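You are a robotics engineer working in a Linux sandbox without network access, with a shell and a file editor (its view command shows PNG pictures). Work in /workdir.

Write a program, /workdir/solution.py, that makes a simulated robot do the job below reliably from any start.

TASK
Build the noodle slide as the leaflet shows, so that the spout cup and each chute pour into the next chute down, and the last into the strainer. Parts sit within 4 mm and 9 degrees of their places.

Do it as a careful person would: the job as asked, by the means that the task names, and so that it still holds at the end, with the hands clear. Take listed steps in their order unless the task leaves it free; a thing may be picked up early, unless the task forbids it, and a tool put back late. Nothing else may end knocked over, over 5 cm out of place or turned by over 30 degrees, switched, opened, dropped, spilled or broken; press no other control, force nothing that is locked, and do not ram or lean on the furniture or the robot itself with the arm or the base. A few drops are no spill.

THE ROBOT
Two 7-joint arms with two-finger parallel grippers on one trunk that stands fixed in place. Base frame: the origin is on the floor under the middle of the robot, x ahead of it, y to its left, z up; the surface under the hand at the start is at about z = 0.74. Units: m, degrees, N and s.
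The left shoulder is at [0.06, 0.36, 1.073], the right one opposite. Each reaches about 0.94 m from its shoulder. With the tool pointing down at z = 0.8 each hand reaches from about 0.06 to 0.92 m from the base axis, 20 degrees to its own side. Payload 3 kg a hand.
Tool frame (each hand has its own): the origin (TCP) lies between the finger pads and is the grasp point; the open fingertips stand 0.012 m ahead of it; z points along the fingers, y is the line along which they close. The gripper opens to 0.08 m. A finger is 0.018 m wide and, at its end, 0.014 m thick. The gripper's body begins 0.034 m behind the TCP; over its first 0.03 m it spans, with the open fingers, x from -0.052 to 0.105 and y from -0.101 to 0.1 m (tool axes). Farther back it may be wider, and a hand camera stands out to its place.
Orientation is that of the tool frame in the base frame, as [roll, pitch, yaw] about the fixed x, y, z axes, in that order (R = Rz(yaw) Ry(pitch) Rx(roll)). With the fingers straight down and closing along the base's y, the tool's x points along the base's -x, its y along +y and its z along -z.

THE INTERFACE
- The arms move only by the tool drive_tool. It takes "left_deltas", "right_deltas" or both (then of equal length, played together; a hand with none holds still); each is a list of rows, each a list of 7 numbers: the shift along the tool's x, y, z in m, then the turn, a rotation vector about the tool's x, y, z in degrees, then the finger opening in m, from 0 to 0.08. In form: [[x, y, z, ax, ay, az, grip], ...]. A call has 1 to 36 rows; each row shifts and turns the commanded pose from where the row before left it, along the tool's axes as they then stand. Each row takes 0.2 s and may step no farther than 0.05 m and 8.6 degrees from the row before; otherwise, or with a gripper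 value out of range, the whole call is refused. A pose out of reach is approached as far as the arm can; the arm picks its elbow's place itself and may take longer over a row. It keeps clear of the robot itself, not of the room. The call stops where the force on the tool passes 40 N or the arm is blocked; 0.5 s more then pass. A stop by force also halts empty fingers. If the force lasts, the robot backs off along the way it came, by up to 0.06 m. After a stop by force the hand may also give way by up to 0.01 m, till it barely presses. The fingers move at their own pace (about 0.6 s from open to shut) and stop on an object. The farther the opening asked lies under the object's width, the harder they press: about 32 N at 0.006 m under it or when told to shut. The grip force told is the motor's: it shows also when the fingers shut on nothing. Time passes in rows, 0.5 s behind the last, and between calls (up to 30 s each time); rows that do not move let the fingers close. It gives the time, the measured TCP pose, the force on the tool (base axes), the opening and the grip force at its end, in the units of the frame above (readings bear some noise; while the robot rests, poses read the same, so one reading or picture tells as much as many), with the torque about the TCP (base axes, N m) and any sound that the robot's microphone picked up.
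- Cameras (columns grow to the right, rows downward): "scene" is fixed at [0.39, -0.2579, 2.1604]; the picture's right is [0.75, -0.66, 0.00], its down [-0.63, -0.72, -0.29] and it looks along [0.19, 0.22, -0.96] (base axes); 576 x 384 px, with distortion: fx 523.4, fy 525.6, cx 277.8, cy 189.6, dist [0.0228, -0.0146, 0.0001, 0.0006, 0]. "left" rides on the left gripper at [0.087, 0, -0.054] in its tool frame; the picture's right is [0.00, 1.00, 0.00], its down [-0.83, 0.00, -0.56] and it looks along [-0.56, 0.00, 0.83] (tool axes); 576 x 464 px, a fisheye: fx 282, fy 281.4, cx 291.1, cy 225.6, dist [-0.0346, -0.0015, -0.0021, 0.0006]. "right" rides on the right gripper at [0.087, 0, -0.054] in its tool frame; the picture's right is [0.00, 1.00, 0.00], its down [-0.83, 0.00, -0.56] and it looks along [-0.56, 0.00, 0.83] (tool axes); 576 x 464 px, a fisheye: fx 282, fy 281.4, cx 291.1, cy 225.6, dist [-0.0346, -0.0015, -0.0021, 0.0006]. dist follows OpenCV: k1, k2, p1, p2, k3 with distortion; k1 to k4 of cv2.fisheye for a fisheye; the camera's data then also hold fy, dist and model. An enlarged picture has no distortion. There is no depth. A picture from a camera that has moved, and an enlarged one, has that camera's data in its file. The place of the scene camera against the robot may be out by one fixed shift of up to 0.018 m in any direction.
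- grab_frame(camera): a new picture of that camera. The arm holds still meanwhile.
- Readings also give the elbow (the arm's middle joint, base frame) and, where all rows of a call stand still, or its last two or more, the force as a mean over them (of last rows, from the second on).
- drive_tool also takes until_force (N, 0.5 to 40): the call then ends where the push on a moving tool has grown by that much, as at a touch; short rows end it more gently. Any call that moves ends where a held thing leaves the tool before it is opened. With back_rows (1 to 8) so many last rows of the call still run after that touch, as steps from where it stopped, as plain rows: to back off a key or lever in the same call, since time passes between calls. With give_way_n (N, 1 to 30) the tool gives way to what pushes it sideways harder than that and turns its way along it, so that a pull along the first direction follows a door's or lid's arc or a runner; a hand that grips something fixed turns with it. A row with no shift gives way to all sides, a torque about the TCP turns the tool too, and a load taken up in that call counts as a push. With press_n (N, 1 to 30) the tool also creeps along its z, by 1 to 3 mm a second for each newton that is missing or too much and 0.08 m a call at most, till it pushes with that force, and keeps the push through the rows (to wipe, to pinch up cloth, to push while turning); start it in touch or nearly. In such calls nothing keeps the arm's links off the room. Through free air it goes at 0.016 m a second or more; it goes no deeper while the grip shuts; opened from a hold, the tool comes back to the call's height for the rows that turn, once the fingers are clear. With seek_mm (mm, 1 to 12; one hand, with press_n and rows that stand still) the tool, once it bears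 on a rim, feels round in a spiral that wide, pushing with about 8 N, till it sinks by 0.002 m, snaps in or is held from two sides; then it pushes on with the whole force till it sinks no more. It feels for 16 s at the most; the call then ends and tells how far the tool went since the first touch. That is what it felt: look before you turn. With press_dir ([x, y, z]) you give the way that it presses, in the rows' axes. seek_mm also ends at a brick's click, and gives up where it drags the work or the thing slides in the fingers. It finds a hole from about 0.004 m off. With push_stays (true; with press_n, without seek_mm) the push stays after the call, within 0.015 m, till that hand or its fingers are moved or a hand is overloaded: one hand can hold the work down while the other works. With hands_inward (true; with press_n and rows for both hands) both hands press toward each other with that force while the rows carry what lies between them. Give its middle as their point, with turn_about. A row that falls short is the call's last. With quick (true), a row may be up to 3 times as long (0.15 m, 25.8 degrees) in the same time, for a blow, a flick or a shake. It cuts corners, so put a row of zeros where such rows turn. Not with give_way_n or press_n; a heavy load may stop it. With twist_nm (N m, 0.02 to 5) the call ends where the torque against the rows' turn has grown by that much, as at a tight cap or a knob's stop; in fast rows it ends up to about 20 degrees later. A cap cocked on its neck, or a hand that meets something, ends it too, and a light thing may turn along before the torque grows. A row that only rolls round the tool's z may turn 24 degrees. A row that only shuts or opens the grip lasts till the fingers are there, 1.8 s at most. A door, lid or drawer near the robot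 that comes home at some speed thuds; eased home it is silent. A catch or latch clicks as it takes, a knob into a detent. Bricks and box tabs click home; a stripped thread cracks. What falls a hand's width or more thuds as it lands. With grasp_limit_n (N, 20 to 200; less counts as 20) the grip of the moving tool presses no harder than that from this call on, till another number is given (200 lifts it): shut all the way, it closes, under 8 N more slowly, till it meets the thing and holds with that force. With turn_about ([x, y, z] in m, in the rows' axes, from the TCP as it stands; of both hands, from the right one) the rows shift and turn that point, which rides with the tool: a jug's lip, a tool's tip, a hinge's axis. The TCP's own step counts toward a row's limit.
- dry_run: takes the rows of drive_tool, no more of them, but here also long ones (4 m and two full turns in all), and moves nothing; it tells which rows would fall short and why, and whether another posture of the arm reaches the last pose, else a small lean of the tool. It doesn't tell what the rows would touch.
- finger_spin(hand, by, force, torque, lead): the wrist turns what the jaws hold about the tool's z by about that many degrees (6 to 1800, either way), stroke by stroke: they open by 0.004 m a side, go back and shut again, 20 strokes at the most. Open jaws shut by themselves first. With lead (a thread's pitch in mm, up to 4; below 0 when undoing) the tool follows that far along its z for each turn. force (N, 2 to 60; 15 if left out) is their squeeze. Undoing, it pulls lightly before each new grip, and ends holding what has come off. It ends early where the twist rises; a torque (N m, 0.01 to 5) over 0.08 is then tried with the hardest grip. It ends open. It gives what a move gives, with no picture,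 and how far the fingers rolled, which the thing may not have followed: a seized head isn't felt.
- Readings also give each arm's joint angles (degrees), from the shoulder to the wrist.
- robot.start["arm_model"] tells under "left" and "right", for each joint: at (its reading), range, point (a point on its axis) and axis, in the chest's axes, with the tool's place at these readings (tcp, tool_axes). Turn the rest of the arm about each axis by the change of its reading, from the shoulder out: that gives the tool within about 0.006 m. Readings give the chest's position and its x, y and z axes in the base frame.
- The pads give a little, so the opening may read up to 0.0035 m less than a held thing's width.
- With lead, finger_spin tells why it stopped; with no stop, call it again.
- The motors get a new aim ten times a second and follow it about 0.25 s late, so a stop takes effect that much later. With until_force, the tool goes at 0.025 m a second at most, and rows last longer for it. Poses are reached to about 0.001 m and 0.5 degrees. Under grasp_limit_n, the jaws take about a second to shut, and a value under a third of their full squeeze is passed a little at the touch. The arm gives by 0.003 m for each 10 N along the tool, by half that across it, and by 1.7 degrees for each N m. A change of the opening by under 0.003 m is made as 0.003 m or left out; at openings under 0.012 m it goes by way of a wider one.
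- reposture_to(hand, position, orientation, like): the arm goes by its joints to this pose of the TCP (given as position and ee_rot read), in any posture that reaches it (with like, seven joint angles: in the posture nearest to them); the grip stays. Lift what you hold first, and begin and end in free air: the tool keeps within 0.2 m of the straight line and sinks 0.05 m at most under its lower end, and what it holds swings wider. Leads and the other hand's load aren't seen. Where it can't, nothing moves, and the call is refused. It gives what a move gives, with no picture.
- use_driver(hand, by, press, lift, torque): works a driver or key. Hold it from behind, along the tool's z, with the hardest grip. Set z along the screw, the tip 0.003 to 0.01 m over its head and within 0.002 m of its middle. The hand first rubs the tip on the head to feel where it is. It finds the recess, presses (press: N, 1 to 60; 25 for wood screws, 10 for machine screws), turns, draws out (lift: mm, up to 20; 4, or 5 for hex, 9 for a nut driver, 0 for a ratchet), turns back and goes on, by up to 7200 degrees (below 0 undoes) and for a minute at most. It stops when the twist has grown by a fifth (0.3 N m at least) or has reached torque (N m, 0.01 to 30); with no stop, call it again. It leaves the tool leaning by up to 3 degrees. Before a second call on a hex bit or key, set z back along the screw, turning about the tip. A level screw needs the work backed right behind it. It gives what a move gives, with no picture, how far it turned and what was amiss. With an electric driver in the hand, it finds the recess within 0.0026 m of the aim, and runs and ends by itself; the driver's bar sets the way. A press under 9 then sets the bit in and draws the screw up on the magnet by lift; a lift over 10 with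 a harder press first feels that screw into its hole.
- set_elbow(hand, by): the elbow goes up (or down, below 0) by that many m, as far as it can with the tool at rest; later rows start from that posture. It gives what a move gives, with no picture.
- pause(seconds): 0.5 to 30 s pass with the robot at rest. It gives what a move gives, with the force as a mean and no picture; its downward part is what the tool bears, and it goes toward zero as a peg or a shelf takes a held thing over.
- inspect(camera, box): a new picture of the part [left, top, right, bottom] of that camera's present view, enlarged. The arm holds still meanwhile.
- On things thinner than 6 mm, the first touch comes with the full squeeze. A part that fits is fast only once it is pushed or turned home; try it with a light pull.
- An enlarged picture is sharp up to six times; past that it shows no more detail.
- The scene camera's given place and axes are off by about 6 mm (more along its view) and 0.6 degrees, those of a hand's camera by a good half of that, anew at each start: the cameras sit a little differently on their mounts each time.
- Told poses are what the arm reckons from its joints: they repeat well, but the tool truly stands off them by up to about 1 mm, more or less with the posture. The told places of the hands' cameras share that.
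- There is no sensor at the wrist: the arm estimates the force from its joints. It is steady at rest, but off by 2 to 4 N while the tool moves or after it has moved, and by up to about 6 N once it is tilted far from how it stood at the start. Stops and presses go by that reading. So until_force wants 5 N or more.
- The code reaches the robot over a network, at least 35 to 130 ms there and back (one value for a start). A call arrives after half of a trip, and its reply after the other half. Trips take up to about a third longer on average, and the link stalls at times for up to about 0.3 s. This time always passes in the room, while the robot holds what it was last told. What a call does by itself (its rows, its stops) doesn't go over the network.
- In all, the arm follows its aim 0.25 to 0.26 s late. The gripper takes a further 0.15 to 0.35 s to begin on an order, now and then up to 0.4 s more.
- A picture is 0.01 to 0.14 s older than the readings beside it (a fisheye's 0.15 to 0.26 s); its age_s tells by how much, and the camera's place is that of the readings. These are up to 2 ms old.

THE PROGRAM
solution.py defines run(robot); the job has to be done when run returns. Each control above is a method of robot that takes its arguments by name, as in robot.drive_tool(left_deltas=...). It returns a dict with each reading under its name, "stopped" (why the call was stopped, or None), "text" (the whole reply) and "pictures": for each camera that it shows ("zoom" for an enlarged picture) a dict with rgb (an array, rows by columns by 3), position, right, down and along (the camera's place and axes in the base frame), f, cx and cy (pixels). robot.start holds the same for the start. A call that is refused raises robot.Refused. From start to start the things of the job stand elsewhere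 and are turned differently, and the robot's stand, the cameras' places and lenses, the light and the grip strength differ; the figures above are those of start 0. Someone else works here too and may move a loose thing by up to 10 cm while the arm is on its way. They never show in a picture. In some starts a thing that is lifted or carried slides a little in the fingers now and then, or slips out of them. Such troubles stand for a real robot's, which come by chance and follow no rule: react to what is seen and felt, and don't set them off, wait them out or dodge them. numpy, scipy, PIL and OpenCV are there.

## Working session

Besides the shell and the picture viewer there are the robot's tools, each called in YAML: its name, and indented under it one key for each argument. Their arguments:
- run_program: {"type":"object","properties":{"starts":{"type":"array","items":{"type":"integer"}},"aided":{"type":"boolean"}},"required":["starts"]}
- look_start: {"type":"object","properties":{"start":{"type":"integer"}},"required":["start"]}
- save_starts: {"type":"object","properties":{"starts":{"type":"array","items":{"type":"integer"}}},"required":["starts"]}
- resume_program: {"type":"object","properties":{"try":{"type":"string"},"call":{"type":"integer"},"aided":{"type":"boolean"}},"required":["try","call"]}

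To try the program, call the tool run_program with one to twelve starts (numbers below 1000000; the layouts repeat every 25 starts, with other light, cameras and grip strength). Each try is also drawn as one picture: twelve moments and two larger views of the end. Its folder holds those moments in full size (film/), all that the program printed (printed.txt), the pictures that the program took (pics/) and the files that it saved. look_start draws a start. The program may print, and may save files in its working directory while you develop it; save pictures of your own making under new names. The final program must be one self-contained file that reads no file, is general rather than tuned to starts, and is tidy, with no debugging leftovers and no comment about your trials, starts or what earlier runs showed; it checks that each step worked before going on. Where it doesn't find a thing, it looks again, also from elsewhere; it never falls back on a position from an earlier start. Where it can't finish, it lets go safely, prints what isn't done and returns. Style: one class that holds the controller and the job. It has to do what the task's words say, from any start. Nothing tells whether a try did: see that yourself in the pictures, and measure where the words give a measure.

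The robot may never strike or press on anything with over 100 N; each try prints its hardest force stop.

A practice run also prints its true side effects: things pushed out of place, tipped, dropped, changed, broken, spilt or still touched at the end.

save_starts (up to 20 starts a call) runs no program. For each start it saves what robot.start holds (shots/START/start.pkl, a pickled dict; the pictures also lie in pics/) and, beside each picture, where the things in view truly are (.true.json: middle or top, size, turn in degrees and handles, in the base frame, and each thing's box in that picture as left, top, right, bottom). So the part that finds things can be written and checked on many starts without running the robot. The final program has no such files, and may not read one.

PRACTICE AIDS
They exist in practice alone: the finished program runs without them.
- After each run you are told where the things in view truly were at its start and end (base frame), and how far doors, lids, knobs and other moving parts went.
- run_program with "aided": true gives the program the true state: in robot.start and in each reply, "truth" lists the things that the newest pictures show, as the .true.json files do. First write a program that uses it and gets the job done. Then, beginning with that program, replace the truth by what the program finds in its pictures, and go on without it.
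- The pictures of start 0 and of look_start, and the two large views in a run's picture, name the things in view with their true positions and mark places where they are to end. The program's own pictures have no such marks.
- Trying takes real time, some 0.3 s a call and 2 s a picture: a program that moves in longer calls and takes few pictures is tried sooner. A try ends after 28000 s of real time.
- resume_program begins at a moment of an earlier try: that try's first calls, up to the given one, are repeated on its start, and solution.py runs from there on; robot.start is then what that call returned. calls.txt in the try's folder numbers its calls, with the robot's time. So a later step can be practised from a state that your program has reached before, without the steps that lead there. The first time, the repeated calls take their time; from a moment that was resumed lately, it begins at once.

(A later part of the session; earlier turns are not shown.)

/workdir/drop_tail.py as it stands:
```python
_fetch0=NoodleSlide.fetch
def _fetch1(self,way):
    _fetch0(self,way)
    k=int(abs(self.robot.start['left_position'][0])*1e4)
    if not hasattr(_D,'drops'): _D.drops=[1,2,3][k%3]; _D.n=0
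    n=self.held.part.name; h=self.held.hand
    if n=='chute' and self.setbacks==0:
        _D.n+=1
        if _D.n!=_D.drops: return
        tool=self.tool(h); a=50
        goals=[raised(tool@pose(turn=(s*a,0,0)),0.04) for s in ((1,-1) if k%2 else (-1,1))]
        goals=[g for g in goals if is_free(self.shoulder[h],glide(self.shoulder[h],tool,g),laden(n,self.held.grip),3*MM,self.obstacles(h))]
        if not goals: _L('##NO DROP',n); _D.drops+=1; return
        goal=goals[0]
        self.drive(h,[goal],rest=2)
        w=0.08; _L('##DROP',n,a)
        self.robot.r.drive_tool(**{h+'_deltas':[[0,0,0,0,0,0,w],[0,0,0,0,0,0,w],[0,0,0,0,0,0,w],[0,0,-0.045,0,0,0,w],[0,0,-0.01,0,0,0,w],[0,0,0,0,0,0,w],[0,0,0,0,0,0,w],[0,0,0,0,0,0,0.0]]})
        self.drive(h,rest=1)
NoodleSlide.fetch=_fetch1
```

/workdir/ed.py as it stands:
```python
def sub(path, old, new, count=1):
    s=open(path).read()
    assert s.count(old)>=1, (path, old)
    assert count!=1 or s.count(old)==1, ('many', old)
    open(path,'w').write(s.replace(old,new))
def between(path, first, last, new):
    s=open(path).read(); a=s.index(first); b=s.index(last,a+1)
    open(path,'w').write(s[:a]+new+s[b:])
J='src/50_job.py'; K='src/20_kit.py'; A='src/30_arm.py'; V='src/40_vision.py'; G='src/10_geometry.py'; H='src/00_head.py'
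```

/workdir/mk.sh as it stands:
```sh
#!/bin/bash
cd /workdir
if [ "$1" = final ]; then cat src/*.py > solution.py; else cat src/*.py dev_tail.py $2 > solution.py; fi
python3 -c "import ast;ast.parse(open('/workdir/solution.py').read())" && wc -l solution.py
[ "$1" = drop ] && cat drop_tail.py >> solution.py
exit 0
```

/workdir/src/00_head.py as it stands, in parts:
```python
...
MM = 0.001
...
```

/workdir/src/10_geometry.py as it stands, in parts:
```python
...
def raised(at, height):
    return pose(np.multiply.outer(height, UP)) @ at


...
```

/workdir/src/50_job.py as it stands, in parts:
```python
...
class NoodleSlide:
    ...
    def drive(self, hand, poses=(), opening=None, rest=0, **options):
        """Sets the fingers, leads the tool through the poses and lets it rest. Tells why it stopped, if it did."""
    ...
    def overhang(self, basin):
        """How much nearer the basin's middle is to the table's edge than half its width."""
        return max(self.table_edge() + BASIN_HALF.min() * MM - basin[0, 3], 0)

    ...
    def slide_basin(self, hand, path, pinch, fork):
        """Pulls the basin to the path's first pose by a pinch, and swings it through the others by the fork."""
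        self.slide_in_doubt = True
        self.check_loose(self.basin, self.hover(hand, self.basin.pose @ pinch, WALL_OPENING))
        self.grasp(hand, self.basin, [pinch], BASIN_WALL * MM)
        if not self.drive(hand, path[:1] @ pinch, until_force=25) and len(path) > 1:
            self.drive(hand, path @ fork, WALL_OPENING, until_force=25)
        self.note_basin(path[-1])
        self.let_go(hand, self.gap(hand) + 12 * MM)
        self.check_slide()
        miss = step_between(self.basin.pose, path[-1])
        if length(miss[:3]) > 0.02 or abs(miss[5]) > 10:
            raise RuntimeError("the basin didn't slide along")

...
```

```bash
cd /workdir; grep -v "PIC\|fit[0-9]\|exam" runs/066_start506/log.txt | sed 's/  */ /g' | cut -c1-200 | head -24; ls runs/066_start506/pics | head -8
```

```text
 3 120.3 89 set_elbow {'hand': 'left', 'by': 0.1} None
 5 123.9 94 drive left 3 {'until_force': 7} [512.5 -66. 771.2] F [-0.5 0.3 -0.7] w 0.0217 N 0.0 stop: None [] 
 7 127.2 99 !!MOVED noodle basin [9. 3. 0.] to [0.631, -0.064, 0.755] yaw 90.0 90.0 tilt 1 foot 0.738 [('right', [0.6811, -0.5364, 1.1202]), ('left', [0.5212, -0.0638, 0.7714])]
 7 127.2 99 drive left 2 {'until_force': 25} [521.2 -63.8 771.4] F [-2.2 -3.5 0.1] w 0.0027 N 38.3 stop: force [] 
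 15 146.1 126 find ('basin', ([0.63, -0.066, 0.74], 'err [-1.2 -1.5 2.1] yaw -0.1 lean 0.1/1')) cpu 3.1
 15 146.1 126 check_slide cpu 4.0
 15 146.1 126 slide_basin RAISES RuntimeError("the basin didn't slide along")
 15 146.1 126 draw_basin_near RAISES RuntimeError("the basin didn't slide along")
 18 161.6 138 set_elbow {'hand': 'left', 'by': 0.1} None
 20 164.9 142 drive left 3 {'until_force': 7} [520.6 -64.7 770.7] F [1.7 0.8 0.6] w 0.0217 N 0.0 stop: None [] 
 22 167.9 146 drive left 2 {'until_force': 25} [521.6 -64.2 770.7] F [-0.3 1.8 0.8] w 0.0027 N 38.1 stop: force [] 
 30 187.7 165 find ('basin', ([0.63, -0.064, 0.74], 'err [-0.8 0.1 2.4] yaw -0.3 lean 0.1/1')) cpu 1.2
 30 187.7 165 check_slide cpu 2.0
 30 187.7 165 slide_basin RAISES RuntimeError("the basin didn't slide along")
 30 187.7 165 draw_basin_near RAISES RuntimeError("the basin didn't slide along")
 34 202.7 180 drive left 3 {'until_force': 7} [521. -63.8 771.8] F [-0.5 0.2 0.2] w 0.0217 N 0.1 stop: None [] 
 36 205.7 182 drive left 2 {'until_force': 25} [521.4 -63.6 771.7] F [-0.6 1.4 0.8] w 0.0027 N 37.9 stop: force [] 
 43 222.1 200 find ('basin', ([0.63, -0.065, 0.739], 'err [-1.3 -0.7 1.1] yaw -0.1 lean 0.1/1')) cpu 1.3
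 43 222.1 201 check_slide cpu 2.0
 43 222.1 201 slide_basin RAISES RuntimeError("the basin didn't slide along")
 43 222.1 201 draw_basin_near RAISES RuntimeError("the basin didn't slide along")
 45 231.6 207 set_elbow {'hand': 'left', 'by': 0.1} None
 47 235.0 211 drive left 3 {'until_force': 7} [520.7 -63.5 771. ] F [ 1.2 -1.4 0.9] w 0.0217 N 0.2 stop: None [] 
 49 237.9 214 drive left 2 {'until_force': 25} [521.1 -63.4 771.1] F [-1.6 -0.1 4.9] w 0.0027 N 38.1 stop: force [] 
049_left.json
049_left.png
057_left.json
057_left.png
059_left.json
059_left.png
063_right.json
063_right.png
```

```bash
cd /workdir; python3 - <<'E'
from ed import *
sub(J,'''        """Pulls the basin to the path's first pose by a pinch, and swings it through the others by the fork."""
''','''        """Pulls the basin to the path's first pose by a pinch, and swings it through the others by the fork.

        A side that overhangs may have sunk, so it is lifted back over the table's edge.
        """
''')
sub(J,'''        if not self.drive(hand, path[:1] @ pinch, until_force=25) and len(path) > 1:
''','''        lifted = [raised(at, 8 * MM) for at in (self.basin.pose, path[0]) if self.overhang(self.basin.pose) > 0.01]
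        if not self.drive(hand, [*lifted, path[0]] @ pinch, until_force=25) and len(path) > 1:
''')
E
./mk.sh dev res_tail.py
```

```text
1937 solution.py
```

resume_program:
  try: "065_start506"
  call: 33
  aided: true

```text
start 506: the program ran to its end; ended at 156 s after 16 calls; force stops 0; side effects: none; picture: runs/067_start506/film.png
truly, at the start (base frame, m): noodle basin middle [0.791, -0.022, 0.756], turned -167.0 degrees; shortest pillar middle [0.793, 0.407, 0.769], turned 0.0 degrees; short pillar middle [0.737, 0.407, 0.793], turned 0.0 degrees; tall pillar middle [0.681, 0.407, 0.818], turned 0.0 degrees; tallest pillar middle [0.625, 0.407, 0.836], turned 0.0 degrees; bamboo chute middle [0.708, 0.186, 0.77], turned 0.0 degrees; bamboo chute middle [0.707, 0.262, 0.77], turned 0.0 degrees; bamboo chute middle [0.707, 0.338, 0.77], turned 0.0 degrees; spout cup middle [0.934, -0.348, 0.771], turned 84.0 degrees; spout cup lid middle [0.73, -0.44, 0.756], turned -179.0 degrees; water pump middle [0.939, -0.443, 0.768], turned 55.0 degrees; noodle strainer middle [0.762, -0.36, 0.764], turned -98.0 degrees; relish dish middle [0.646, -0.307, 0.757], turned 10.0 degrees; relish dish middle [0.607, -0.447, 0.757], turned -59.0 degrees; cream tray middle [0.709, 0.292, 0.747], turned 0.0 degrees; tea towel middle [0.946, 0.333, 0.757], its own corners [[0.984, 0.461, 0.741], [0.956, 0.367, 0.741], [0.836, 0.24, 0.741], [1.049, 0.277, 0.741]], 30% lying open
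truly, at the end (base frame, m): noodle basin middle [0.678, -0.048, 0.756], turned 89.0 degrees; shortest pillar middle [0.793, 0.407, 0.769], turned 0.0 degrees; short pillar middle [0.737, 0.407, 0.793], turned 0.0 degrees; tall pillar middle [0.681, 0.407, 0.818], turned 0.0 degrees; tallest pillar middle [0.625, 0.407, 0.836], turned 0.0 degrees; bamboo chute middle [0.708, 0.186, 0.77], turned 0.0 degrees; bamboo chute middle [0.707, 0.262, 0.77], turned 0.0 degrees; bamboo chute middle [0.707, 0.338, 0.77], turned 0.0 degrees; spout cup middle [0.934, -0.348, 0.771], turned 84.0 degrees; spout cup lid middle [0.73, -0.44, 0.756], turned -179.0 degrees; water pump middle [0.939, -0.443, 0.768], turned 55.0 degrees; noodle strainer middle [0.762, -0.36, 0.764], turned -98.0 degrees; relish dish middle [0.646, -0.307, 0.757], turned 10.0 degrees; relish dish middle [0.607, -0.447, 0.757], turned -59.0 degrees; cream tray middle [0.709, 0.292, 0.747], turned 0.0 degrees; blue tray middle [0.734, -0.385, 0.747], turned -89.0 degrees
True
```

```bash
cd /workdir; ./mk.sh final; cp solution.py final_v3.py; diff final_v2.py solution.py; awk 'length>120{print FILENAME": "FNR" "length}' solution.py; python3 -m pyflakes solution.py 2>&1 | head; python3 - <<'E'
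import ast,re
s=open('solution.py').read(); t=ast.parse(s)
names=[n.name for n in ast.walk(t) if isinstance(n,ast.FunctionDef)]+[x.id for n in t.body if isinstance(n,ast.Assign) for tg in n.targets for x in ast.walk(tg) if isinstance(x,ast.Name)]
print([n for n in names if len(re.findall(r'\b'+n+r'\b',s))<2], [n.name for n in t.body if isinstance(n,ast.ClassDef)], re.findall(r'open\(|truth|pickle',s))
E
```

```text
1816 solution.py
421,422c421,423
< TRAY_FROM_EDGE = 0.015
< TABLE = placed([block((450, -1000, -60), (1400, 1000, 0))], upright(TABLE_HEIGHT * UP))
---
> # The table's top from a little before its near edge, which the trays stand close to.
> TABLE = [block((-15, -1000, -60), (900, 1000, 0))]
> TRAY_FROM_EDGE, NEAREST_EDGE = 0.015, 0.465
745a747,750
> def near_side(name, at):
>     return apply(at, model(name).points)[:, 0].min()
> 
> 
1052c1057,1058
<         bodies = TABLE + placed(WALL, pose((0, wall, 0))) + placed(PARKED_ARM, pose(place_of(parked)))
---
>         bodies = placed(TABLE, pose((self.table_edge(), 0, TABLE_HEIGHT))) + placed(WALL, pose((0, wall, 0)))
>         bodies += placed(PARKED_ARM, pose(place_of(parked)))
1056a1063,1066
>     def table_edge(self):
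>         return min((near_side(tray.name, tray.pose) - TRAY_FROM_EDGE for tray in self.known(self.trays)),
>                    default=NEAREST_EDGE)
> 
1265c1275,1276
<         A part that has got lost may have fallen over or gone far, but more likely it has done neither.
---
>         A part that has got lost may have fallen over or gone far, but more likely it has done neither. Its two ends
>         may look much alike.
1267a1279,1280
>             if any(length(place_of(fit.pose - twin.pose)) < 0.02 for twin in twins):
>                 return 0.0
1271a1285
>         twins = [part for part in self.known(self.parts) if part.name == name]
1280a1295
>             fits.append(examine(name, max(fits, key=credit).pose @ upright(yaw=180), views, others))
1523c1538
<         """A way to take a close neighbour away from a part that no hand gets at."""
---
>         """A way to take a close neighbour away from a part that no hand gets at; else the part is looked at afresh."""
1528a1544
>         self.note_missing(part)
1540a1557,1560
>     def overhang(self, basin):
>         """How much nearer the basin's middle is to the table's edge than half its width."""
>         return max(self.table_edge() + BASIN_HALF.min() * MM - basin[0, 3], 0)
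> 
1543,1545d1562
<         def near_edge(name, at):
<             return apply(at, model(name).points)[:, 0].min()
< 
1547c1564
<             pull = max(near_edge("basin", start @ upright(yaw=turn)) - table_edge, 0)
---
>             pull = max(near_side("basin", start @ upright(yaw=turn)) - self.table_edge(), -self.overhang(start))
1551d1567
<         table_edge = min(near_edge(tray.name, tray.pose) for tray in self.trays) - TRAY_FROM_EDGE
1558c1574
<             for turn in (-90, -60, -30, 30, 60, 90):
---
>             for turn in (-60, -30, 30, 60):
1565c1581
<         staying = self.building_effort(self.basin.pose) - 0.5
---
>         staying = self.building_effort(self.basin.pose) - 0.5 if self.overhang(self.basin.pose) < 0.02 else np.inf
1567a1584,1597
>     def plan_slide(self):
>         """The hand, the path, and the pinch and the fork on the basin's near wall, for a slide that is worth it."""
>         square = upright(yaw=wrap(yaw_of(self.basin.pose), 90) - yaw_of(self.basin.pose))
>         wall = np.array([BASIN_WALL / 2 - BASIN_HALF @ abs(square[:2, 0]), 0, 33]) * MM
>         for path, turn in self.basin_slides():
>             pinches, forks = square @ pointing(wall, np.add.outer([0, np.sign(turn) * FORK_ANGLE], [-90, 90]))
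>             tools = np.vstack([[self.basin.pose @ pinches, path[0] @ pinches], path[:, None] @ forks])
>             efforts = np.array([strain(posture(self.shoulder[hand], tools).joints).max(0) for hand in HANDS])
>             side, which = np.unravel_index(np.argmin(efforts), efforts.shape)
>             hand, obstacles = HANDS[side], self.obstacles(HANDS[side], [self.basin])
>             if is_free(self.shoulder[hand], tools[:, which], hand_balls(WALL_OPENING), 3 * MM, obstacles):
>                 return hand, path, pinches[which], forks[which]
>         return None
> 
1600c1630,1633
<         """Pulls the basin to the path's first pose by a pinch, and swings it through the others by the fork."""
---
>         """Pulls the basin to the path's first pose by a pinch, and swings it through the others by the fork.
> 
>         A side that overhangs may have sunk, so it is lifted back over the table's edge.
>         """
1604c1637,1638
<         if not self.drive(hand, path[:1] @ pinch, until_force=25) and len(path) > 1:
---
>         lifted = [raised(at, 8 * MM) for at in (self.basin.pose, path[0]) if self.overhang(self.basin.pose) > 0.01]
>         if not self.drive(hand, [*lifted, path[0]] @ pinch, until_force=25) and len(path) > 1:
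1614,1625c1648,1654
<         """Slides the basin by its near wall to where the hands reach all of it."""
<         self.catch_up()
<         square = upright(yaw=wrap(yaw_of(self.basin.pose), 90) - yaw_of(self.basin.pose))
<         wall = np.array([BASIN_WALL / 2 - BASIN_HALF @ abs(square[:2, 0]), 0, 33]) * MM
<         for path, turn in self.basin_slides():
<             pinches, forks = square @ pointing(wall, np.add.outer([0, np.sign(turn) * FORK_ANGLE], [-90, 90]))
<             tools = np.vstack([[self.basin.pose @ pinches, path[0] @ pinches], path[:, None] @ forks])
<             efforts = np.array([strain(posture(self.shoulder[hand], tools).joints).max(0) for hand in HANDS])
<             side, which = np.unravel_index(np.argmin(efforts), efforts.shape)
<             hand, obstacles = HANDS[side], self.obstacles(HANDS[side], [self.basin])
<             if is_free(self.shoulder[hand], tools[:, which], hand_balls(WALL_OPENING), 3 * MM, obstacles):
<                 return self.slide_basin(hand, path, pinches[which], forks[which])
---
>         """Slides the basin to where the hands reach all of it; a wide turn is made in several swings."""
>         for _ in range(3):
>             self.catch_up()
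>             slide = self.plan_slide()
>             if not slide:
>                 return
>             self.slide_basin(*slide)
python3.13: No module named pyflakes
['__init__'] ['NoodleSlide'] []
```

run_program:
  starts: [3006,3018,3007,3016,3019,3020]

```text
start 3006: the program ran to its end; ended at 592 s after 269 calls; force stops 0; side effects: none; picture: runs/068_start3006/film.png
truly, at the start (base frame, m): noodle basin middle [0.791, -0.021, 0.756], turned -167.0 degrees; shortest pillar middle [0.793, 0.407, 0.769], turned 0.0 degrees; short pillar middle [0.737, 0.407, 0.793], turned 0.0 degrees; tall pillar middle [0.681, 0.407, 0.818], turned 0.0 degrees; tallest pillar middle [0.625, 0.407, 0.836], turned 0.0 degrees; bamboo chute middle [0.708, 0.186, 0.77], turned 0.0 degrees; bamboo chute middle [0.707, 0.262, 0.77], turned 0.0 degrees; bamboo chute middle [0.707, 0.338, 0.77], turned 0.0 degrees; spout cup middle [0.935, -0.348, 0.771], turned 84.0 degrees; spout cup lid middle [0.73, -0.44, 0.756], turned -179.0 degrees; water pump middle [0.94, -0.443, 0.768], turned 55.0 degrees; noodle strainer middle [0.762, -0.359, 0.764], turned -98.0 degrees; relish dish middle [0.646, -0.307, 0.757], turned 10.0 degrees; relish dish middle [0.607, -0.446, 0.757], turned -59.0 degrees; blue tray middle [0.734, -0.385, 0.747], turned -89.0 degrees; cream tray middle [0.709, 0.292, 0.747], turned 0.0 degrees
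truly, at the end (base frame, m): noodle basin middle [0.721, -0.057, 0.756], turned 128.0 degrees; shortest pillar middle [0.757, 0.019, 0.777], turned 128.0 degrees; short pillar middle [0.659, 0.01, 0.801], turned -143.0 degrees; tall pillar middle [0.665, -0.093, 0.826], turned -142.0 degrees; tallest pillar middle [0.733, -0.18, 0.844], turned -142.0 degrees; bamboo chute middle [0.757, 0.02, 0.813], turned -52.0 degrees; bamboo chute middle [0.659, 0.009, 0.862], turned 38.0 degrees; bamboo chute middle [0.666, -0.095, 0.911], turned 127.0 degrees; spout cup middle [0.725, -0.17, 0.953], turned 129.0 degrees; spout cup lid middle [0.732, -0.18, 0.989], turned 33.0 degrees; water pump middle [0.785, -0.146, 0.779], turned 128.0 degrees; noodle strainer middle [0.807, -0.063, 0.766], turned -154.0 degrees; relish dish middle [0.735, -0.095, 0.777], turned 115.0 degrees; relish dish middle [0.709, -0.033, 0.777], turned 67.0 degrees; cream tray middle [0.709, 0.292, 0.747], turned 0.0 degrees; blue tray middle [0.734, -0.385, 0.747], turned -89.0 degrees
Trouble: the basin didn't slide along.
Trouble: the tallest pillar didn't sink into its place.
The noodle slide is built.

start 3018: the program ran to its end; ended at 511 s after 229 calls; force stops 0; side effects: none; picture: runs/068_start3018/film.png
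truly, at the start (base frame, m): noodle basin middle [0.805, 0.025, 0.756], turned 167.0 degrees; shortest pillar middle [0.784, 0.456, 0.769], turned -1.0 degrees; short pillar middle [0.728, 0.457, 0.793], turned -1.0 degrees; tall pillar middle [0.672, 0.458, 0.818], turned -1.0 degrees; tallest pillar middle [0.616, 0.459, 0.836], turned -1.0 degrees; bamboo chute middle [0.694, 0.237, 0.77], turned -1.0 degrees; bamboo chute middle [0.695, 0.313, 0.77], turned -1.0 degrees; bamboo chute middle [0.697, 0.389, 0.77], turned -1.0 degrees; spout cup middle [0.94, -0.25, 0.771], turned 113.0 degrees; spout cup lid middle [0.762, -0.376, 0.756], turned 30.0 degrees; water pump middle [0.814, -0.267, 0.771], turned 70.0 degrees; noodle strainer middle [0.74, -0.275, 0.764], turned 180.0 degrees; relish dish middle [0.62, -0.246, 0.757], turned -58.0 degrees; relish dish middle [0.664, -0.394, 0.757], turned 49.0 degrees; blue tray middle [0.745, -0.32, 0.747], turned -90.0 degrees; cream tray middle [0.698, 0.343, 0.747], turned -1.0 degrees
truly, at the end (base frame, m): noodle basin middle [0.722, -0.027, 0.756], turned 134.0 degrees; shortest pillar middle [0.749, 0.053, 0.777], turned -136.0 degrees; short pillar middle [0.653, 0.032, 0.801], turned -136.0 degrees; tall pillar middle [0.671, -0.069, 0.826], turned -136.0 degrees; tallest pillar middle [0.749, -0.148, 0.844], turned -46.0 degrees; bamboo chute middle [0.748, 0.053, 0.813], turned -46.0 degrees; bamboo chute middle [0.652, 0.03, 0.862], turned 44.0 degrees; bamboo chute middle [0.672, -0.07, 0.911], turned 134.0 degrees; spout cup middle [0.74, -0.139, 0.953], turned 134.0 degrees; spout cup lid middle [0.748, -0.148, 0.989], turned -78.0 degrees; water pump middle [0.796, -0.108, 0.779], turned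 43.0 degrees; noodle strainer middle [0.809, -0.023, 0.766], turned 68.0 degrees; relish dish middle [0.741, -0.062, 0.777], turned 114.0 degrees; relish dish middle [0.707, -0.004, 0.777], turned -89.0 degrees; cream tray middle [0.698, 0.343, 0.747], turned -1.0 degrees; blue tray middle [0.745, -0.321, 0.747], turned -90.0 degrees
Trouble: the spout cup slipped out of the fingers.
The noodle slide is built.

start 3007: the program ran to its end; ended at 467 s after 222 calls; force stops 0; side effects: none; picture: runs/068_start3007/film.png
truly, at the start (base frame, m): noodle basin middle [0.753, 0.07, 0.756], turned -87.0 degrees; shortest pillar middle [0.739, 0.515, 0.769], turned 0.0 degrees; short pillar middle [0.683, 0.515, 0.793], turned 0.0 degrees; tall pillar middle [0.627, 0.515, 0.818], turned 0.0 degrees; tallest pillar middle [0.571, 0.515, 0.836], turned 0.0 degrees; bamboo chute middle [0.653, 0.294, 0.77], turned 0.0 degrees; bamboo chute middle [0.653, 0.37, 0.77], turned 0.0 degrees; bamboo chute middle [0.653, 0.446, 0.77], turned 0.0 degrees; spout cup middle [0.886, -0.209, 0.771], turned 69.0 degrees; spout cup lid middle [0.69, -0.275, 0.756], turned -180.0 degrees; water pump middle [0.761, -0.189, 0.771], turned -180.0 degrees; noodle strainer middle [0.682, -0.195, 0.764], turned -106.0 degrees; relish dish middle [0.573, -0.177, 0.757], turned -24.0 degrees; relish dish middle [0.593, -0.244, 0.757], turned -93.0 degrees; blue tray middle [0.695, -0.22, 0.747], turned -90.0 degrees; cream tray middle [0.655, 0.4, 0.747], turned 0.0 degrees
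truly, at the end (base frame, m): noodle basin middle [0.641, 0.069, 0.756], turned -87.0 degrees; shortest pillar middle [0.568, 0.027, 0.777], turned -87.0 degrees; short pillar middle [0.653, -0.021, 0.801], turned -88.0 degrees; tall pillar middle [0.707, 0.067, 0.826], turned -87.0 degrees; tallest pillar middle [0.702, 0.177, 0.844], turned 4.0 degrees; bamboo chute middle [0.568, 0.025, 0.813], turned 93.0 degrees; bamboo chute middle [0.655, -0.021, 0.862], turned -177.0 degrees; bamboo chute middle [0.707, 0.068, 0.911], turned -88.0 degrees; spout cup middle [0.703, 0.164, 0.953], turned -87.0 degrees; spout cup lid middle [0.702, 0.178, 0.989], turned 82.0 degrees; water pump middle [0.64, 0.179, 0.779], turned 90.0 degrees; noodle strainer middle [0.574, 0.124, 0.766], turned 167.0 degrees; relish dish middle [0.651, 0.107, 0.777], turned -9.0 degrees; relish dish middle [0.637, 0.043, 0.777], turned -138.0 degrees; blue tray middle [0.695, -0.22, 0.747], turned -90.0 degrees; cream tray middle [0.655, 0.4, 0.747], turned 0.0 degrees
The noodle slide is built.

start 3016: the program ran to its end; ended at 398 s after 199 calls; force stops 0; side effects: none; picture: runs/068_start3016/film.png
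truly, at the start (base frame, m): noodle basin middle [0.757, 0.0, 0.756], turned -84.0 degrees; shortest pillar middle [0.726, 0.454, 0.769], turned 1.0 degrees; short pillar middle [0.67, 0.452, 0.793], turned 1.0 degrees; tall pillar middle [0.614, 0.451, 0.818], turned 1.0 degrees; tallest pillar middle [0.558, 0.449, 0.836], turned 1.0 degrees; bamboo chute middle [0.646, 0.231, 0.77], turned 1.0 degrees; bamboo chute middle [0.644, 0.307, 0.77], turned 1.0 degrees; bamboo chute middle [0.642, 0.383, 0.77], turned 1.0 degrees; spout cup middle [0.869, -0.271, 0.771], turned -55.0 degrees; spout cup lid middle [0.585, -0.399, 0.756], turned 97.0 degrees; water pump middle [0.769, -0.38, 0.771], turned 114.0 degrees; noodle strainer middle [0.701, -0.243, 0.764], turned 59.0 degrees; relish dish middle [0.607, -0.243, 0.757], turned 20.0 degrees; relish dish middle [0.575, -0.311, 0.757], turned -93.0 degrees; blue tray middle [0.695, -0.32, 0.747], turned -90.0 degrees; cream tray middle [0.644, 0.337, 0.747], turned 1.0 degrees
truly, at the end (base frame, m): noodle basin middle [0.634, -0.001, 0.756], turned -84.0 degrees; shortest pillar middle [0.563, -0.046, 0.777], turned -84.0 degrees; short pillar middle [0.651, -0.09, 0.801], turned -174.0 degrees; tall pillar middle [0.7, 0.001, 0.826], turned -85.0 degrees; tallest pillar middle [0.689, 0.11, 0.844], turned 5.0 degrees; bamboo chute middle [0.563, -0.048, 0.813], turned 96.0 degrees; bamboo chute middle [0.653, -0.089, 0.862], turned -174.0 degrees; bamboo chute middle [0.701, 0.003, 0.911], turned -84.0 degrees; spout cup middle [0.69, 0.097, 0.953], turned -86.0 degrees; spout cup lid middle [0.69, 0.11, 0.989], turned 0.0 degrees; water pump middle [0.627, 0.109, 0.779], turned 94.0 degrees; noodle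 strainer middle [0.565, 0.05, 0.766], turned -24.0 degrees; relish dish middle [0.643, 0.038, 0.777], turned -36.0 degrees; relish dish middle [0.633, -0.027, 0.777], turned 172.0 degrees; blue tray middle [0.694, -0.32, 0.747], turned -90.0 degrees; cream tray middle [0.644, 0.337, 0.747], turned 1.0 degrees
The noodle slide is built.

start 3019: the program ran to its end; ended at 400 s after 204 calls; force stops 0; side effects: none; picture: runs/068_start3019/film.png
truly, at the start (base frame, m): noodle basin middle [0.759, -0.057, 0.756], turned 172.0 degrees; shortest pillar middle [0.722, 0.415, 0.769], turned 0.0 degrees; short pillar middle [0.666, 0.415, 0.793], turned 0.0 degrees; tall pillar middle [0.61, 0.415, 0.818], turned 0.0 degrees; tallest pillar middle [0.554, 0.415, 0.836], turned 0.0 degrees; bamboo chute middle [0.637, 0.194, 0.77], turned 0.0 degrees; bamboo chute middle [0.637, 0.27, 0.77], turned 0.0 degrees; bamboo chute middle [0.671, 0.338, 0.77], turned -178.0 degrees; spout cup middle [0.805, -0.31, 0.775], turned 105.0 degrees; spout cup lid middle [0.73, -0.409, 0.756], turned -92.0 degrees; water pump middle [0.818, -0.403, 0.771], turned 61.0 degrees; noodle strainer middle [0.708, -0.308, 0.764], turned 77.0 degrees; relish dish middle [0.623, -0.29, 0.757], turned -71.0 degrees; relish dish middle [0.653, -0.394, 0.757], turned 113.0 degrees; cream tray middle [0.638, 0.3, 0.747], turned 0.0 degrees; blue tray middle [0.695, -0.331, 0.747], turned -91.0 degrees
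truly, at the end (base frame, m): noodle basin middle [0.669, -0.036, 0.756], turned 172.0 degrees; shortest pillar middle [0.643, 0.043, 0.777], turned -98.0 degrees; short pillar middle [0.579, -0.031, 0.801], turned -98.0 degrees; tall pillar middle [0.655, -0.1, 0.826], turned -98.0 degrees; tallest pillar middle [0.764, -0.117, 0.844], turned -99.0 degrees; bamboo chute middle [0.641, 0.043, 0.813], turned -8.0 degrees; bamboo chute middle [0.579, -0.033, 0.862], turned 82.0 degrees; bamboo chute middle [0.656, -0.1, 0.911], turned 172.0 degrees; spout cup middle [0.752, -0.114, 0.953], turned 170.0 degrees; spout cup lid middle [0.765, -0.117, 0.989], turned -129.0 degrees; water pump middle [0.778, -0.056, 0.779], turned 81.0 degrees; noodle strainer middle [0.736, 0.02, 0.766], turned 90.0 degrees; relish dish middle [0.705, -0.054, 0.777], turned -45.0 degrees; relish dish middle [0.644, -0.029, 0.777], turned -81.0 degrees; blue tray middle [0.695, -0.331, 0.747], turned -91.0 degrees; cream tray middle [0.638, 0.3, 0.747], turned 0.0 degrees
Trouble: the grip has to be planned anew.
The noodle slide is built.

start 3020: the program ran to its end; ended at 440 s after 208 calls; force stops 0; side effects: none; picture: runs/068_start3020/film.png
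truly, at the start (base frame, m): noodle basin middle [0.792, -0.067, 0.756], turned -94.0 degrees; shortest pillar middle [0.784, 0.38, 0.769], turned 2.0 degrees; short pillar middle [0.728, 0.378, 0.793], turned 2.0 degrees; tall pillar middle [0.672, 0.376, 0.818], turned 2.0 degrees; tallest pillar middle [0.616, 0.374, 0.836], turned 2.0 degrees; bamboo chute middle [0.707, 0.156, 0.77], turned 2.0 degrees; bamboo chute middle [0.651, 0.226, 0.77], turned -170.0 degrees; bamboo chute middle [0.711, 0.319, 0.77], turned 175.0 degrees; spout cup middle [0.925, -0.287, 0.771], turned -24.0 degrees; spout cup lid middle [0.74, -0.425, 0.756], turned -180.0 degrees; water pump middle [0.815, -0.419, 0.771], turned -61.0 degrees; noodle strainer middle [0.797, -0.302, 0.764], turned 70.0 degrees; relish dish middle [0.651, -0.37, 0.757], turned -35.0 degrees; relish dish middle [0.623, -0.452, 0.757], turned -97.0 degrees; cream tray middle [0.705, 0.262, 0.747], turned 2.0 degrees; tea towel middle [0.945, 0.333, 0.757], its own corners [[0.984, 0.461, 0.741], [0.956, 0.368, 0.741], [0.836, 0.241, 0.741], [1.049, 0.277, 0.741]], 30% lying open
truly, at the end (base frame, m): noodle basin middle [0.688, -0.066, 0.756], turned -94.0 degrees; short pillar middle [0.691, -0.157, 0.801], turned 176.0 degrees; tall pillar middle [0.754, -0.075, 0.826], turned 177.0 degrees; tallest pillar middle [0.761, 0.035, 0.844], turned -93.0 degrees; bamboo chute middle [0.611, -0.101, 0.813], turned 87.0 degrees; bamboo chute middle [0.692, -0.157, 0.862], turned 176.0 degrees; bamboo chute middle [0.754, -0.074, 0.911], turned -93.0 degrees; spout cup middle [0.76, 0.022, 0.953], turned -94.0 degrees; spout cup lid middle [0.762, 0.035, 0.989], turned 5.0 degrees; water pump middle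 [0.699, 0.043, 0.779], turned -97.0 degrees; noodle strainer middle [0.629, -0.005, 0.766], turned 13.0 degrees; relish dish middle [0.703, -0.03, 0.777], turned -75.0 degrees; relish dish middle [0.683, -0.092, 0.777], turned 39.0 degrees; cream tray middle [0.705, 0.262, 0.747], turned 2.0 degrees; blue tray middle [0.745, -0.37, 0.747], turned -90.0 degrees; yellow t-shirt middle [0.936, -0.608, 0.772], its own corners (two of the hem, then the upper outer ends) [[0.929, -0.529, 0.741], [0.938, -0.601, 0.741], [0.836, -0.657, 0.741], [1.011, -0.553, 0.741]], the middle of its top edge [0.911, -0.692, 0.745], 20% lying open
The noodle slide is built.
```

run_program:
  starts: [3022,3023,3024,3008,3003,3031]

```text
start 3022: the program ran to its end; ended at 418 s after 201 calls; force stops 0; side effects: none; picture: runs/069_start3022/film.png
truly, at the start (base frame, m): noodle basin middle [0.756, -0.119, 0.756], turned -91.0 degrees; shortest pillar middle [0.732, 0.322, 0.769], turned 1.0 degrees; short pillar middle [0.676, 0.321, 0.793], turned 1.0 degrees; tall pillar middle [0.62, 0.319, 0.818], turned 1.0 degrees; tallest pillar middle [0.564, 0.318, 0.836], turned 1.0 degrees; bamboo chute middle [0.652, 0.099, 0.77], turned 1.0 degrees; bamboo chute middle [0.65, 0.175, 0.77], turned 1.0 degrees; bamboo chute middle [0.67, 0.24, 0.77], turned -179.0 degrees; spout cup middle [0.817, -0.349, 0.775], turned -41.0 degrees; spout cup lid middle [0.697, -0.443, 0.756], turned -93.0 degrees; water pump middle [0.819, -0.453, 0.771], turned 19.0 degrees; noodle strainer middle [0.71, -0.372, 0.764], turned 176.0 degrees; relish dish middle [0.619, -0.32, 0.757], turned 121.0 degrees; relish dish middle [0.582, -0.486, 0.757], turned -76.0 degrees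; cream tray middle [0.651, 0.205, 0.747], turned 1.0 degrees; blue tray middle [0.711, -0.417, 0.747], turned -94.0 degrees
truly, at the end (base frame, m): noodle basin middle [0.635, -0.119, 0.756], turned -91.0 degrees; shortest pillar middle [0.559, -0.156, 0.777], turned -91.0 degrees; short pillar middle [0.641, -0.209, 0.801], turned 179.0 degrees; tall pillar middle [0.701, -0.126, 0.826], turned 179.0 degrees; tallest pillar middle [0.703, -0.016, 0.844], turned -1.0 degrees; bamboo chute middle [0.56, -0.159, 0.813], turned 89.0 degrees; bamboo chute middle [0.643, -0.21, 0.862], turned 179.0 degrees; bamboo chute middle [0.701, -0.125, 0.911], turned -91.0 degrees; spout cup middle [0.702, -0.029, 0.953], turned -92.0 degrees; spout cup lid middle [0.704, -0.016, 0.989], turned -82.0 degrees; water pump middle [0.641, -0.009, 0.779], turned 177.0 degrees; noodle strainer middle [0.572, -0.061, 0.766], turned 173.0 degrees; relish dish middle [0.647, -0.082, 0.777], turned 43.0 degrees; relish dish middle [0.63, -0.145, 0.777], turned -82.0 degrees; blue tray middle [0.711, -0.417, 0.747], turned -94.0 degrees; cream tray middle [0.651, 0.205, 0.747], turned 1.0 degrees
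The noodle slide is built.

start 3023: the program ran to its end; ended at 425 s after 194 calls; force stops 0; side effects: none; picture: runs/069_start3023/film.png
truly, at the start (base frame, m): noodle basin middle [0.775, -0.056, 0.756], turned 166.0 degrees; shortest pillar middle [0.744, 0.392, 0.769], turned -4.0 degrees; short pillar middle [0.688, 0.396, 0.793], turned -4.0 degrees; tall pillar middle [0.632, 0.4, 0.818], turned -4.0 degrees; tallest pillar middle [0.576, 0.405, 0.836], turned -4.0 degrees; bamboo chute middle [0.641, 0.178, 0.77], turned -4.0 degrees; bamboo chute middle [0.647, 0.254, 0.77], turned -4.0 degrees; bamboo chute middle [0.653, 0.33, 0.77], turned -4.0 degrees; spout cup middle [0.862, -0.281, 0.771], turned -141.0 degrees; spout cup lid middle [0.713, -0.405, 0.756], turned 87.0 degrees; water pump middle [0.81, -0.414, 0.771], turned -33.0 degrees; noodle strainer middle [0.72, -0.305, 0.764], turned 45.0 degrees; relish dish middle [0.563, -0.302, 0.757], turned 148.0 degrees; relish dish middle [0.618, -0.434, 0.757], turned 168.0 degrees; cream tray middle [0.651, 0.284, 0.747], turned -4.0 degrees; blue tray middle [0.693, -0.365, 0.747], turned -89.0 degrees
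truly, at the end (base frame, m): noodle basin middle [0.682, -0.037, 0.756], turned 166.0 degrees; shortest pillar middle [0.664, 0.045, 0.777], turned -104.0 degrees; short pillar middle [0.593, -0.023, 0.801], turned -104.0 degrees; tall pillar middle [0.661, -0.1, 0.826], turned -104.0 degrees; tallest pillar middle [0.768, -0.127, 0.844], turned 166.0 degrees; bamboo chute middle [0.663, 0.045, 0.813], turned -14.0 degrees; bamboo chute middle [0.592, -0.024, 0.862], turned 76.0 degrees; bamboo chute middle [0.663, -0.101, 0.911], turned 166.0 degrees; spout cup middle [0.755, -0.123, 0.953], turned 163.0 degrees; spout cup lid middle [0.768, -0.127, 0.989], turned -172.0 degrees; water pump middle [0.788, -0.068, 0.779], turned -106.0 degrees; noodle strainer middle [0.754, 0.011, 0.766], turned -28.0 degrees; relish dish middle [0.716, -0.058, 0.777], turned 175.0 degrees; relish dish middle [0.658, -0.026, 0.777], turned 74.0 degrees; blue tray middle [0.693, -0.365, 0.747], turned -89.0 degrees; cream tray middle [0.651, 0.284, 0.747], turned -4.0 degrees
Trouble: the grip has to be planned anew.
The noodle slide is built.

start 3024: the program ran to its end; ended at 442 s after 201 calls; force stops 0; side effects: none; picture: runs/069_start3024/film.png
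truly, at the start (base frame, m): noodle basin middle [0.793, 0.039, 0.756], turned -88.0 degrees; shortest pillar middle [0.745, 0.482, 0.769], turned 1.0 degrees; short pillar middle [0.689, 0.481, 0.793], turned 1.0 degrees; tall pillar middle [0.633, 0.481, 0.818], turned 1.0 degrees; tallest pillar middle [0.577, 0.48, 0.836], turned 1.0 degrees; bamboo chute middle [0.607, 0.263, 0.77], turned -2.0 degrees; bamboo chute middle [0.661, 0.336, 0.77], turned 1.0 degrees; bamboo chute middle [0.598, 0.405, 0.77], turned -2.0 degrees; spout cup middle [0.794, -0.204, 0.775], turned -90.0 degrees; spout cup lid middle [0.696, -0.285, 0.756], turned 179.0 degrees; water pump middle [0.778, -0.312, 0.771], turned 70.0 degrees; noodle strainer middle [0.715, -0.195, 0.764], turned 4.0 degrees; relish dish middle [0.594, -0.192, 0.757], turned 65.0 degrees; relish dish middle [0.594, -0.297, 0.757], turned -180.0 degrees; cream tray middle [0.663, 0.366, 0.747], turned 1.0 degrees; blue tray middle [0.694, -0.252, 0.747], turned -90.0 degrees
truly, at the end (base frame, m): noodle basin middle [0.644, 0.018, 0.756], turned -88.0 degrees; shortest pillar middle [0.57, -0.022, 0.777], turned -89.0 degrees; short pillar middle [0.654, -0.071, 0.801], turned -88.0 degrees; tall pillar middle [0.71, 0.015, 0.826], turned -88.0 degrees; tallest pillar middle [0.707, 0.125, 0.844], turned -89.0 degrees; bamboo chute middle [0.571, -0.024, 0.813], turned 91.0 degrees; bamboo chute middle [0.656, -0.072, 0.862], turned -179.0 degrees; bamboo chute middle [0.71, 0.017, 0.911], turned -88.0 degrees; spout cup middle [0.708, 0.113, 0.953], turned -90.0 degrees; spout cup lid middle [0.707, 0.126, 0.989], turned 24.0 degrees; water pump middle [0.645, 0.128, 0.779], turned 2.0 degrees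; noodle strainer middle [0.578, 0.073, 0.766], turned 23.0 degrees; relish dish middle [0.655, 0.056, 0.777], turned 169.0 degrees; relish dish middle [0.641, -0.008, 0.777], turned 125.0 degrees; cream tray middle [0.663, 0.366, 0.747], turned 1.0 degrees; blue tray middle [0.694, -0.252, 0.747], turned -90.0 degrees
The noodle slide is built.

start 3008: the program ran to its end; ended at 426 s after 206 calls; force stops 0; side effects: none; picture: runs/069_start3008/film.png
truly, at the start (base frame, m): noodle basin middle [0.772, -0.026, 0.756], turned -83.0 degrees; shortest pillar middle [0.747, 0.42, 0.769], turned -5.0 degrees; short pillar middle [0.691, 0.425, 0.793], turned -5.0 degrees; tall pillar middle [0.635, 0.429, 0.818], turned -5.0 degrees; tallest pillar middle [0.579, 0.434, 0.836], turned -5.0 degrees; bamboo chute middle [0.643, 0.207, 0.77], turned -5.0 degrees; bamboo chute middle [0.649, 0.283, 0.77], turned -5.0 degrees; bamboo chute middle [0.656, 0.358, 0.77], turned -5.0 degrees; spout cup middle [0.874, -0.342, 0.771], turned -130.0 degrees; spout cup lid middle [0.681, -0.391, 0.756], turned -34.0 degrees; water pump middle [0.768, -0.358, 0.771], turned -120.0 degrees; noodle strainer middle [0.737, -0.268, 0.764], turned -162.0 degrees; relish dish middle [0.593, -0.271, 0.757], turned -180.0 degrees; relish dish middle [0.599, -0.381, 0.757], turned 5.0 degrees; blue tray middle [0.693, -0.316, 0.747], turned -90.0 degrees; cream tray middle [0.653, 0.312, 0.747], turned -5.0 degrees
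truly, at the end (base frame, m): noodle basin middle [0.639, -0.024, 0.756], turned -83.0 degrees; shortest pillar middle [0.569, -0.071, 0.777], turned -82.0 degrees; short pillar middle [0.658, -0.112, 0.801], turned -173.0 degrees; tall pillar middle [0.704, -0.021, 0.826], turned -83.0 degrees; tallest pillar middle [0.691, 0.089, 0.844], turned -83.0 degrees; bamboo chute middle [0.569, -0.072, 0.813], turned 98.0 degrees; bamboo chute middle [0.659, -0.112, 0.862], turned -173.0 degrees; bamboo chute middle [0.704, -0.02, 0.911], turned -83.0 degrees; spout cup middle [0.693, 0.076, 0.953], turned -82.0 degrees; spout cup lid middle [0.691, 0.089, 0.989], turned 89.0 degrees; water pump middle [0.629, 0.085, 0.779], turned 6.0 degrees; noodle strainer middle [0.567, 0.025, 0.766], turned 120.0 degrees; relish dish middle [0.645, 0.015, 0.777], turned 173.0 degrees; relish dish middle [0.638, -0.051, 0.777], turned 28.0 degrees; cream tray middle [0.653, 0.312, 0.747], turned -5.0 degrees; blue tray middle [0.693, -0.316, 0.747], turned -90.0 degrees
Trouble: the pump isn't where it was.
The noodle slide is built.

start 3003: the program ran to its end; ended at 439 s after 211 calls; force stops 0; side effects: none; picture: runs/069_start3003/film.png
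truly, at the start (base frame, m): noodle basin middle [0.827, -0.001, 0.756], turned -10.0 degrees; shortest pillar middle [0.789, 0.465, 0.769], turned 0.0 degrees; short pillar middle [0.733, 0.465, 0.793], turned 0.0 degrees; tall pillar middle [0.677, 0.465, 0.818], turned 0.0 degrees; tallest pillar middle [0.621, 0.465, 0.836], turned 0.0 degrees; bamboo chute middle [0.703, 0.244, 0.77], turned 0.0 degrees; bamboo chute middle [0.703, 0.32, 0.77], turned 0.0 degrees; bamboo chute middle [0.703, 0.396, 0.77], turned 0.0 degrees; spout cup middle [0.853, -0.244, 0.775], turned 54.0 degrees; spout cup lid middle [0.736, -0.323, 0.756], turned 177.0 degrees; water pump middle [0.811, -0.351, 0.771], turned 150.0 degrees; noodle strainer middle [0.745, -0.246, 0.764], turned 79.0 degrees; relish dish middle [0.654, -0.237, 0.757], turned 122.0 degrees; relish dish middle [0.655, -0.313, 0.757], turned 107.0 degrees; blue tray middle [0.744, -0.268, 0.747], turned -93.0 degrees
truly, at the end (base frame, m): noodle basin middle [0.731, 0.039, 0.756], turned 22.0 degrees; shortest pillar middle [0.794, -0.016, 0.777], turned -68.0 degrees; short pillar middle [0.812, 0.08, 0.801], turned -159.0 degrees; tall pillar middle [0.711, 0.103, 0.826], turned 22.0 degrees; tallest pillar middle [0.609, 0.061, 0.844], turned 23.0 degrees; bamboo chute middle [0.796, -0.015, 0.813], turned -158.0 degrees; bamboo chute middle [0.811, 0.081, 0.862], turned -68.0 degrees; bamboo chute middle [0.71, 0.102, 0.911], turned 22.0 degrees; spout cup middle [0.62, 0.066, 0.953], turned 23.0 degrees; spout cup lid middle [0.608, 0.061, 0.989], turned -153.0 degrees; water pump middle [0.627, 0.002, 0.779], turned -159.0 degrees; noodle strainer middle [0.701, -0.042, 0.766], turned 162.0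 degrees; relish dish middle [0.69, 0.036, 0.777], turned 175.0 degrees; relish dish middle [0.756, 0.046, 0.777], turned -136.0 degrees; cream tray middle [0.705, 0.35, 0.747], turned 0.0 degrees; blue tray middle [0.744, -0.268, 0.747], turned -93.0 degrees
Trouble: the basin didn't slide along.
Trouble: the shortest pillar isn't where it was.
Trouble: the grip has to be planned anew.
The noodle slide is built.

start 3031: the program ran to its end; ended at 586 s after 200 calls; force stops 0; side effects: none; picture: runs/069_start3031/film.png
truly, at the start (base frame, m): noodle basin middle [0.791, -0.022, 0.756], turned -167.0 degrees; shortest pillar middle [0.793, 0.407, 0.769], turned 0.0 degrees; short pillar middle [0.737, 0.407, 0.793], turned 0.0 degrees; tall pillar middle [0.681, 0.407, 0.818], turned 0.0 degrees; tallest pillar middle [0.625, 0.407, 0.836], turned 0.0 degrees; bamboo chute middle [0.708, 0.186, 0.77], turned 0.0 degrees; bamboo chute middle [0.707, 0.262, 0.77], turned 0.0 degrees; bamboo chute middle [0.707, 0.338, 0.77], turned 0.0 degrees; spout cup middle [0.934, -0.348, 0.771], turned 84.0 degrees; spout cup lid middle [0.73, -0.44, 0.756], turned -179.0 degrees; water pump middle [0.939, -0.443, 0.768], turned 55.0 degrees; noodle strainer middle [0.762, -0.36, 0.764], turned -98.0 degrees; relish dish middle [0.646, -0.307, 0.757], turned 10.0 degrees; relish dish middle [0.607, -0.447, 0.757], turned -59.0 degrees; blue tray middle [0.734, -0.385, 0.747], turned -89.0 degrees; cream tray middle [0.709, 0.292, 0.747], turned 0.0 degrees
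truly, at the end (base frame, m): noodle basin middle [0.693, -0.038, 0.756], turned 95.0 degrees; shortest pillar middle [0.793, 0.407, 0.769], turned 0.0 degrees; short pillar middle [0.737, 0.407, 0.793], turned 0.0 degrees; bamboo chute middle [0.708, 0.186, 0.77], turned 0.0 degrees; bamboo chute middle [0.707, 0.262, 0.77], turned 0.0 degrees; bamboo chute middle [0.707, 0.338, 0.77], turned 0.0 degrees; spout cup middle [0.633, -0.371, 0.775], turned 133.0 degrees; spout cup lid middle [0.73, -0.44, 0.756], turned -179.0 degrees; water pump middle [0.987, -0.428, 0.768], turned 56.0 degrees; noodle strainer middle [0.762, -0.36, 0.764], turned -98.0 degrees; relish dish middle [0.646, -0.307, 0.757], turned 10.0 degrees; relish dish middle [0.607, -0.447, 0.757], turned -59.0 degrees; cream tray middle [0.709, 0.292, 0.747], turned 0.0 degrees; blue tray middle [0.734, -0.385, 0.747], turned -89.0 degrees; yellow t-shirt middle [0.935, -0.608, 0.772], its own corners (two of the hem, then the upper outer ends) [[0.929, -0.529, 0.741], [0.938, -0.602, 0.741], [0.836, -0.657, 0.741], [1.011, -0.554, 0.741]], the middle of its top edge [0.911, -0.692, 0.745], 20% lying open
Trouble: the pump isn't where it was.
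Trouble: there is no way to bring the pump to its seat.
Not done: pump, strainer, dish, dish, shortest pillar, chute, short pillar, chute, tall pillar, chute, tallest pillar, spout cup, lid
```

```bash
cd /workdir && cmp solution.py final_v3.py && ls runs | tail -15 && ls runs/069_start3031 && cat runs/069_start3031/printed.txt | head -50
```

```text
065_start522
066_start506
067_start506
068_start3006
068_start3007
068_start3016
068_start3018
068_start3019
068_start3020
069_start3003
069_start3008
069_start3022
069_start3023
069_start3024
069_start3031
calls.txt
film
film.png
pics
printed.txt
solution.py
Trouble: the pump isn't where it was.
Trouble: there is no way to bring the pump to its seat.
Not done: pump, strainer, dish, dish, shortest pillar, chute, short pillar, chute, tall pillar, chute, tallest pillar, spout cup, lid
```

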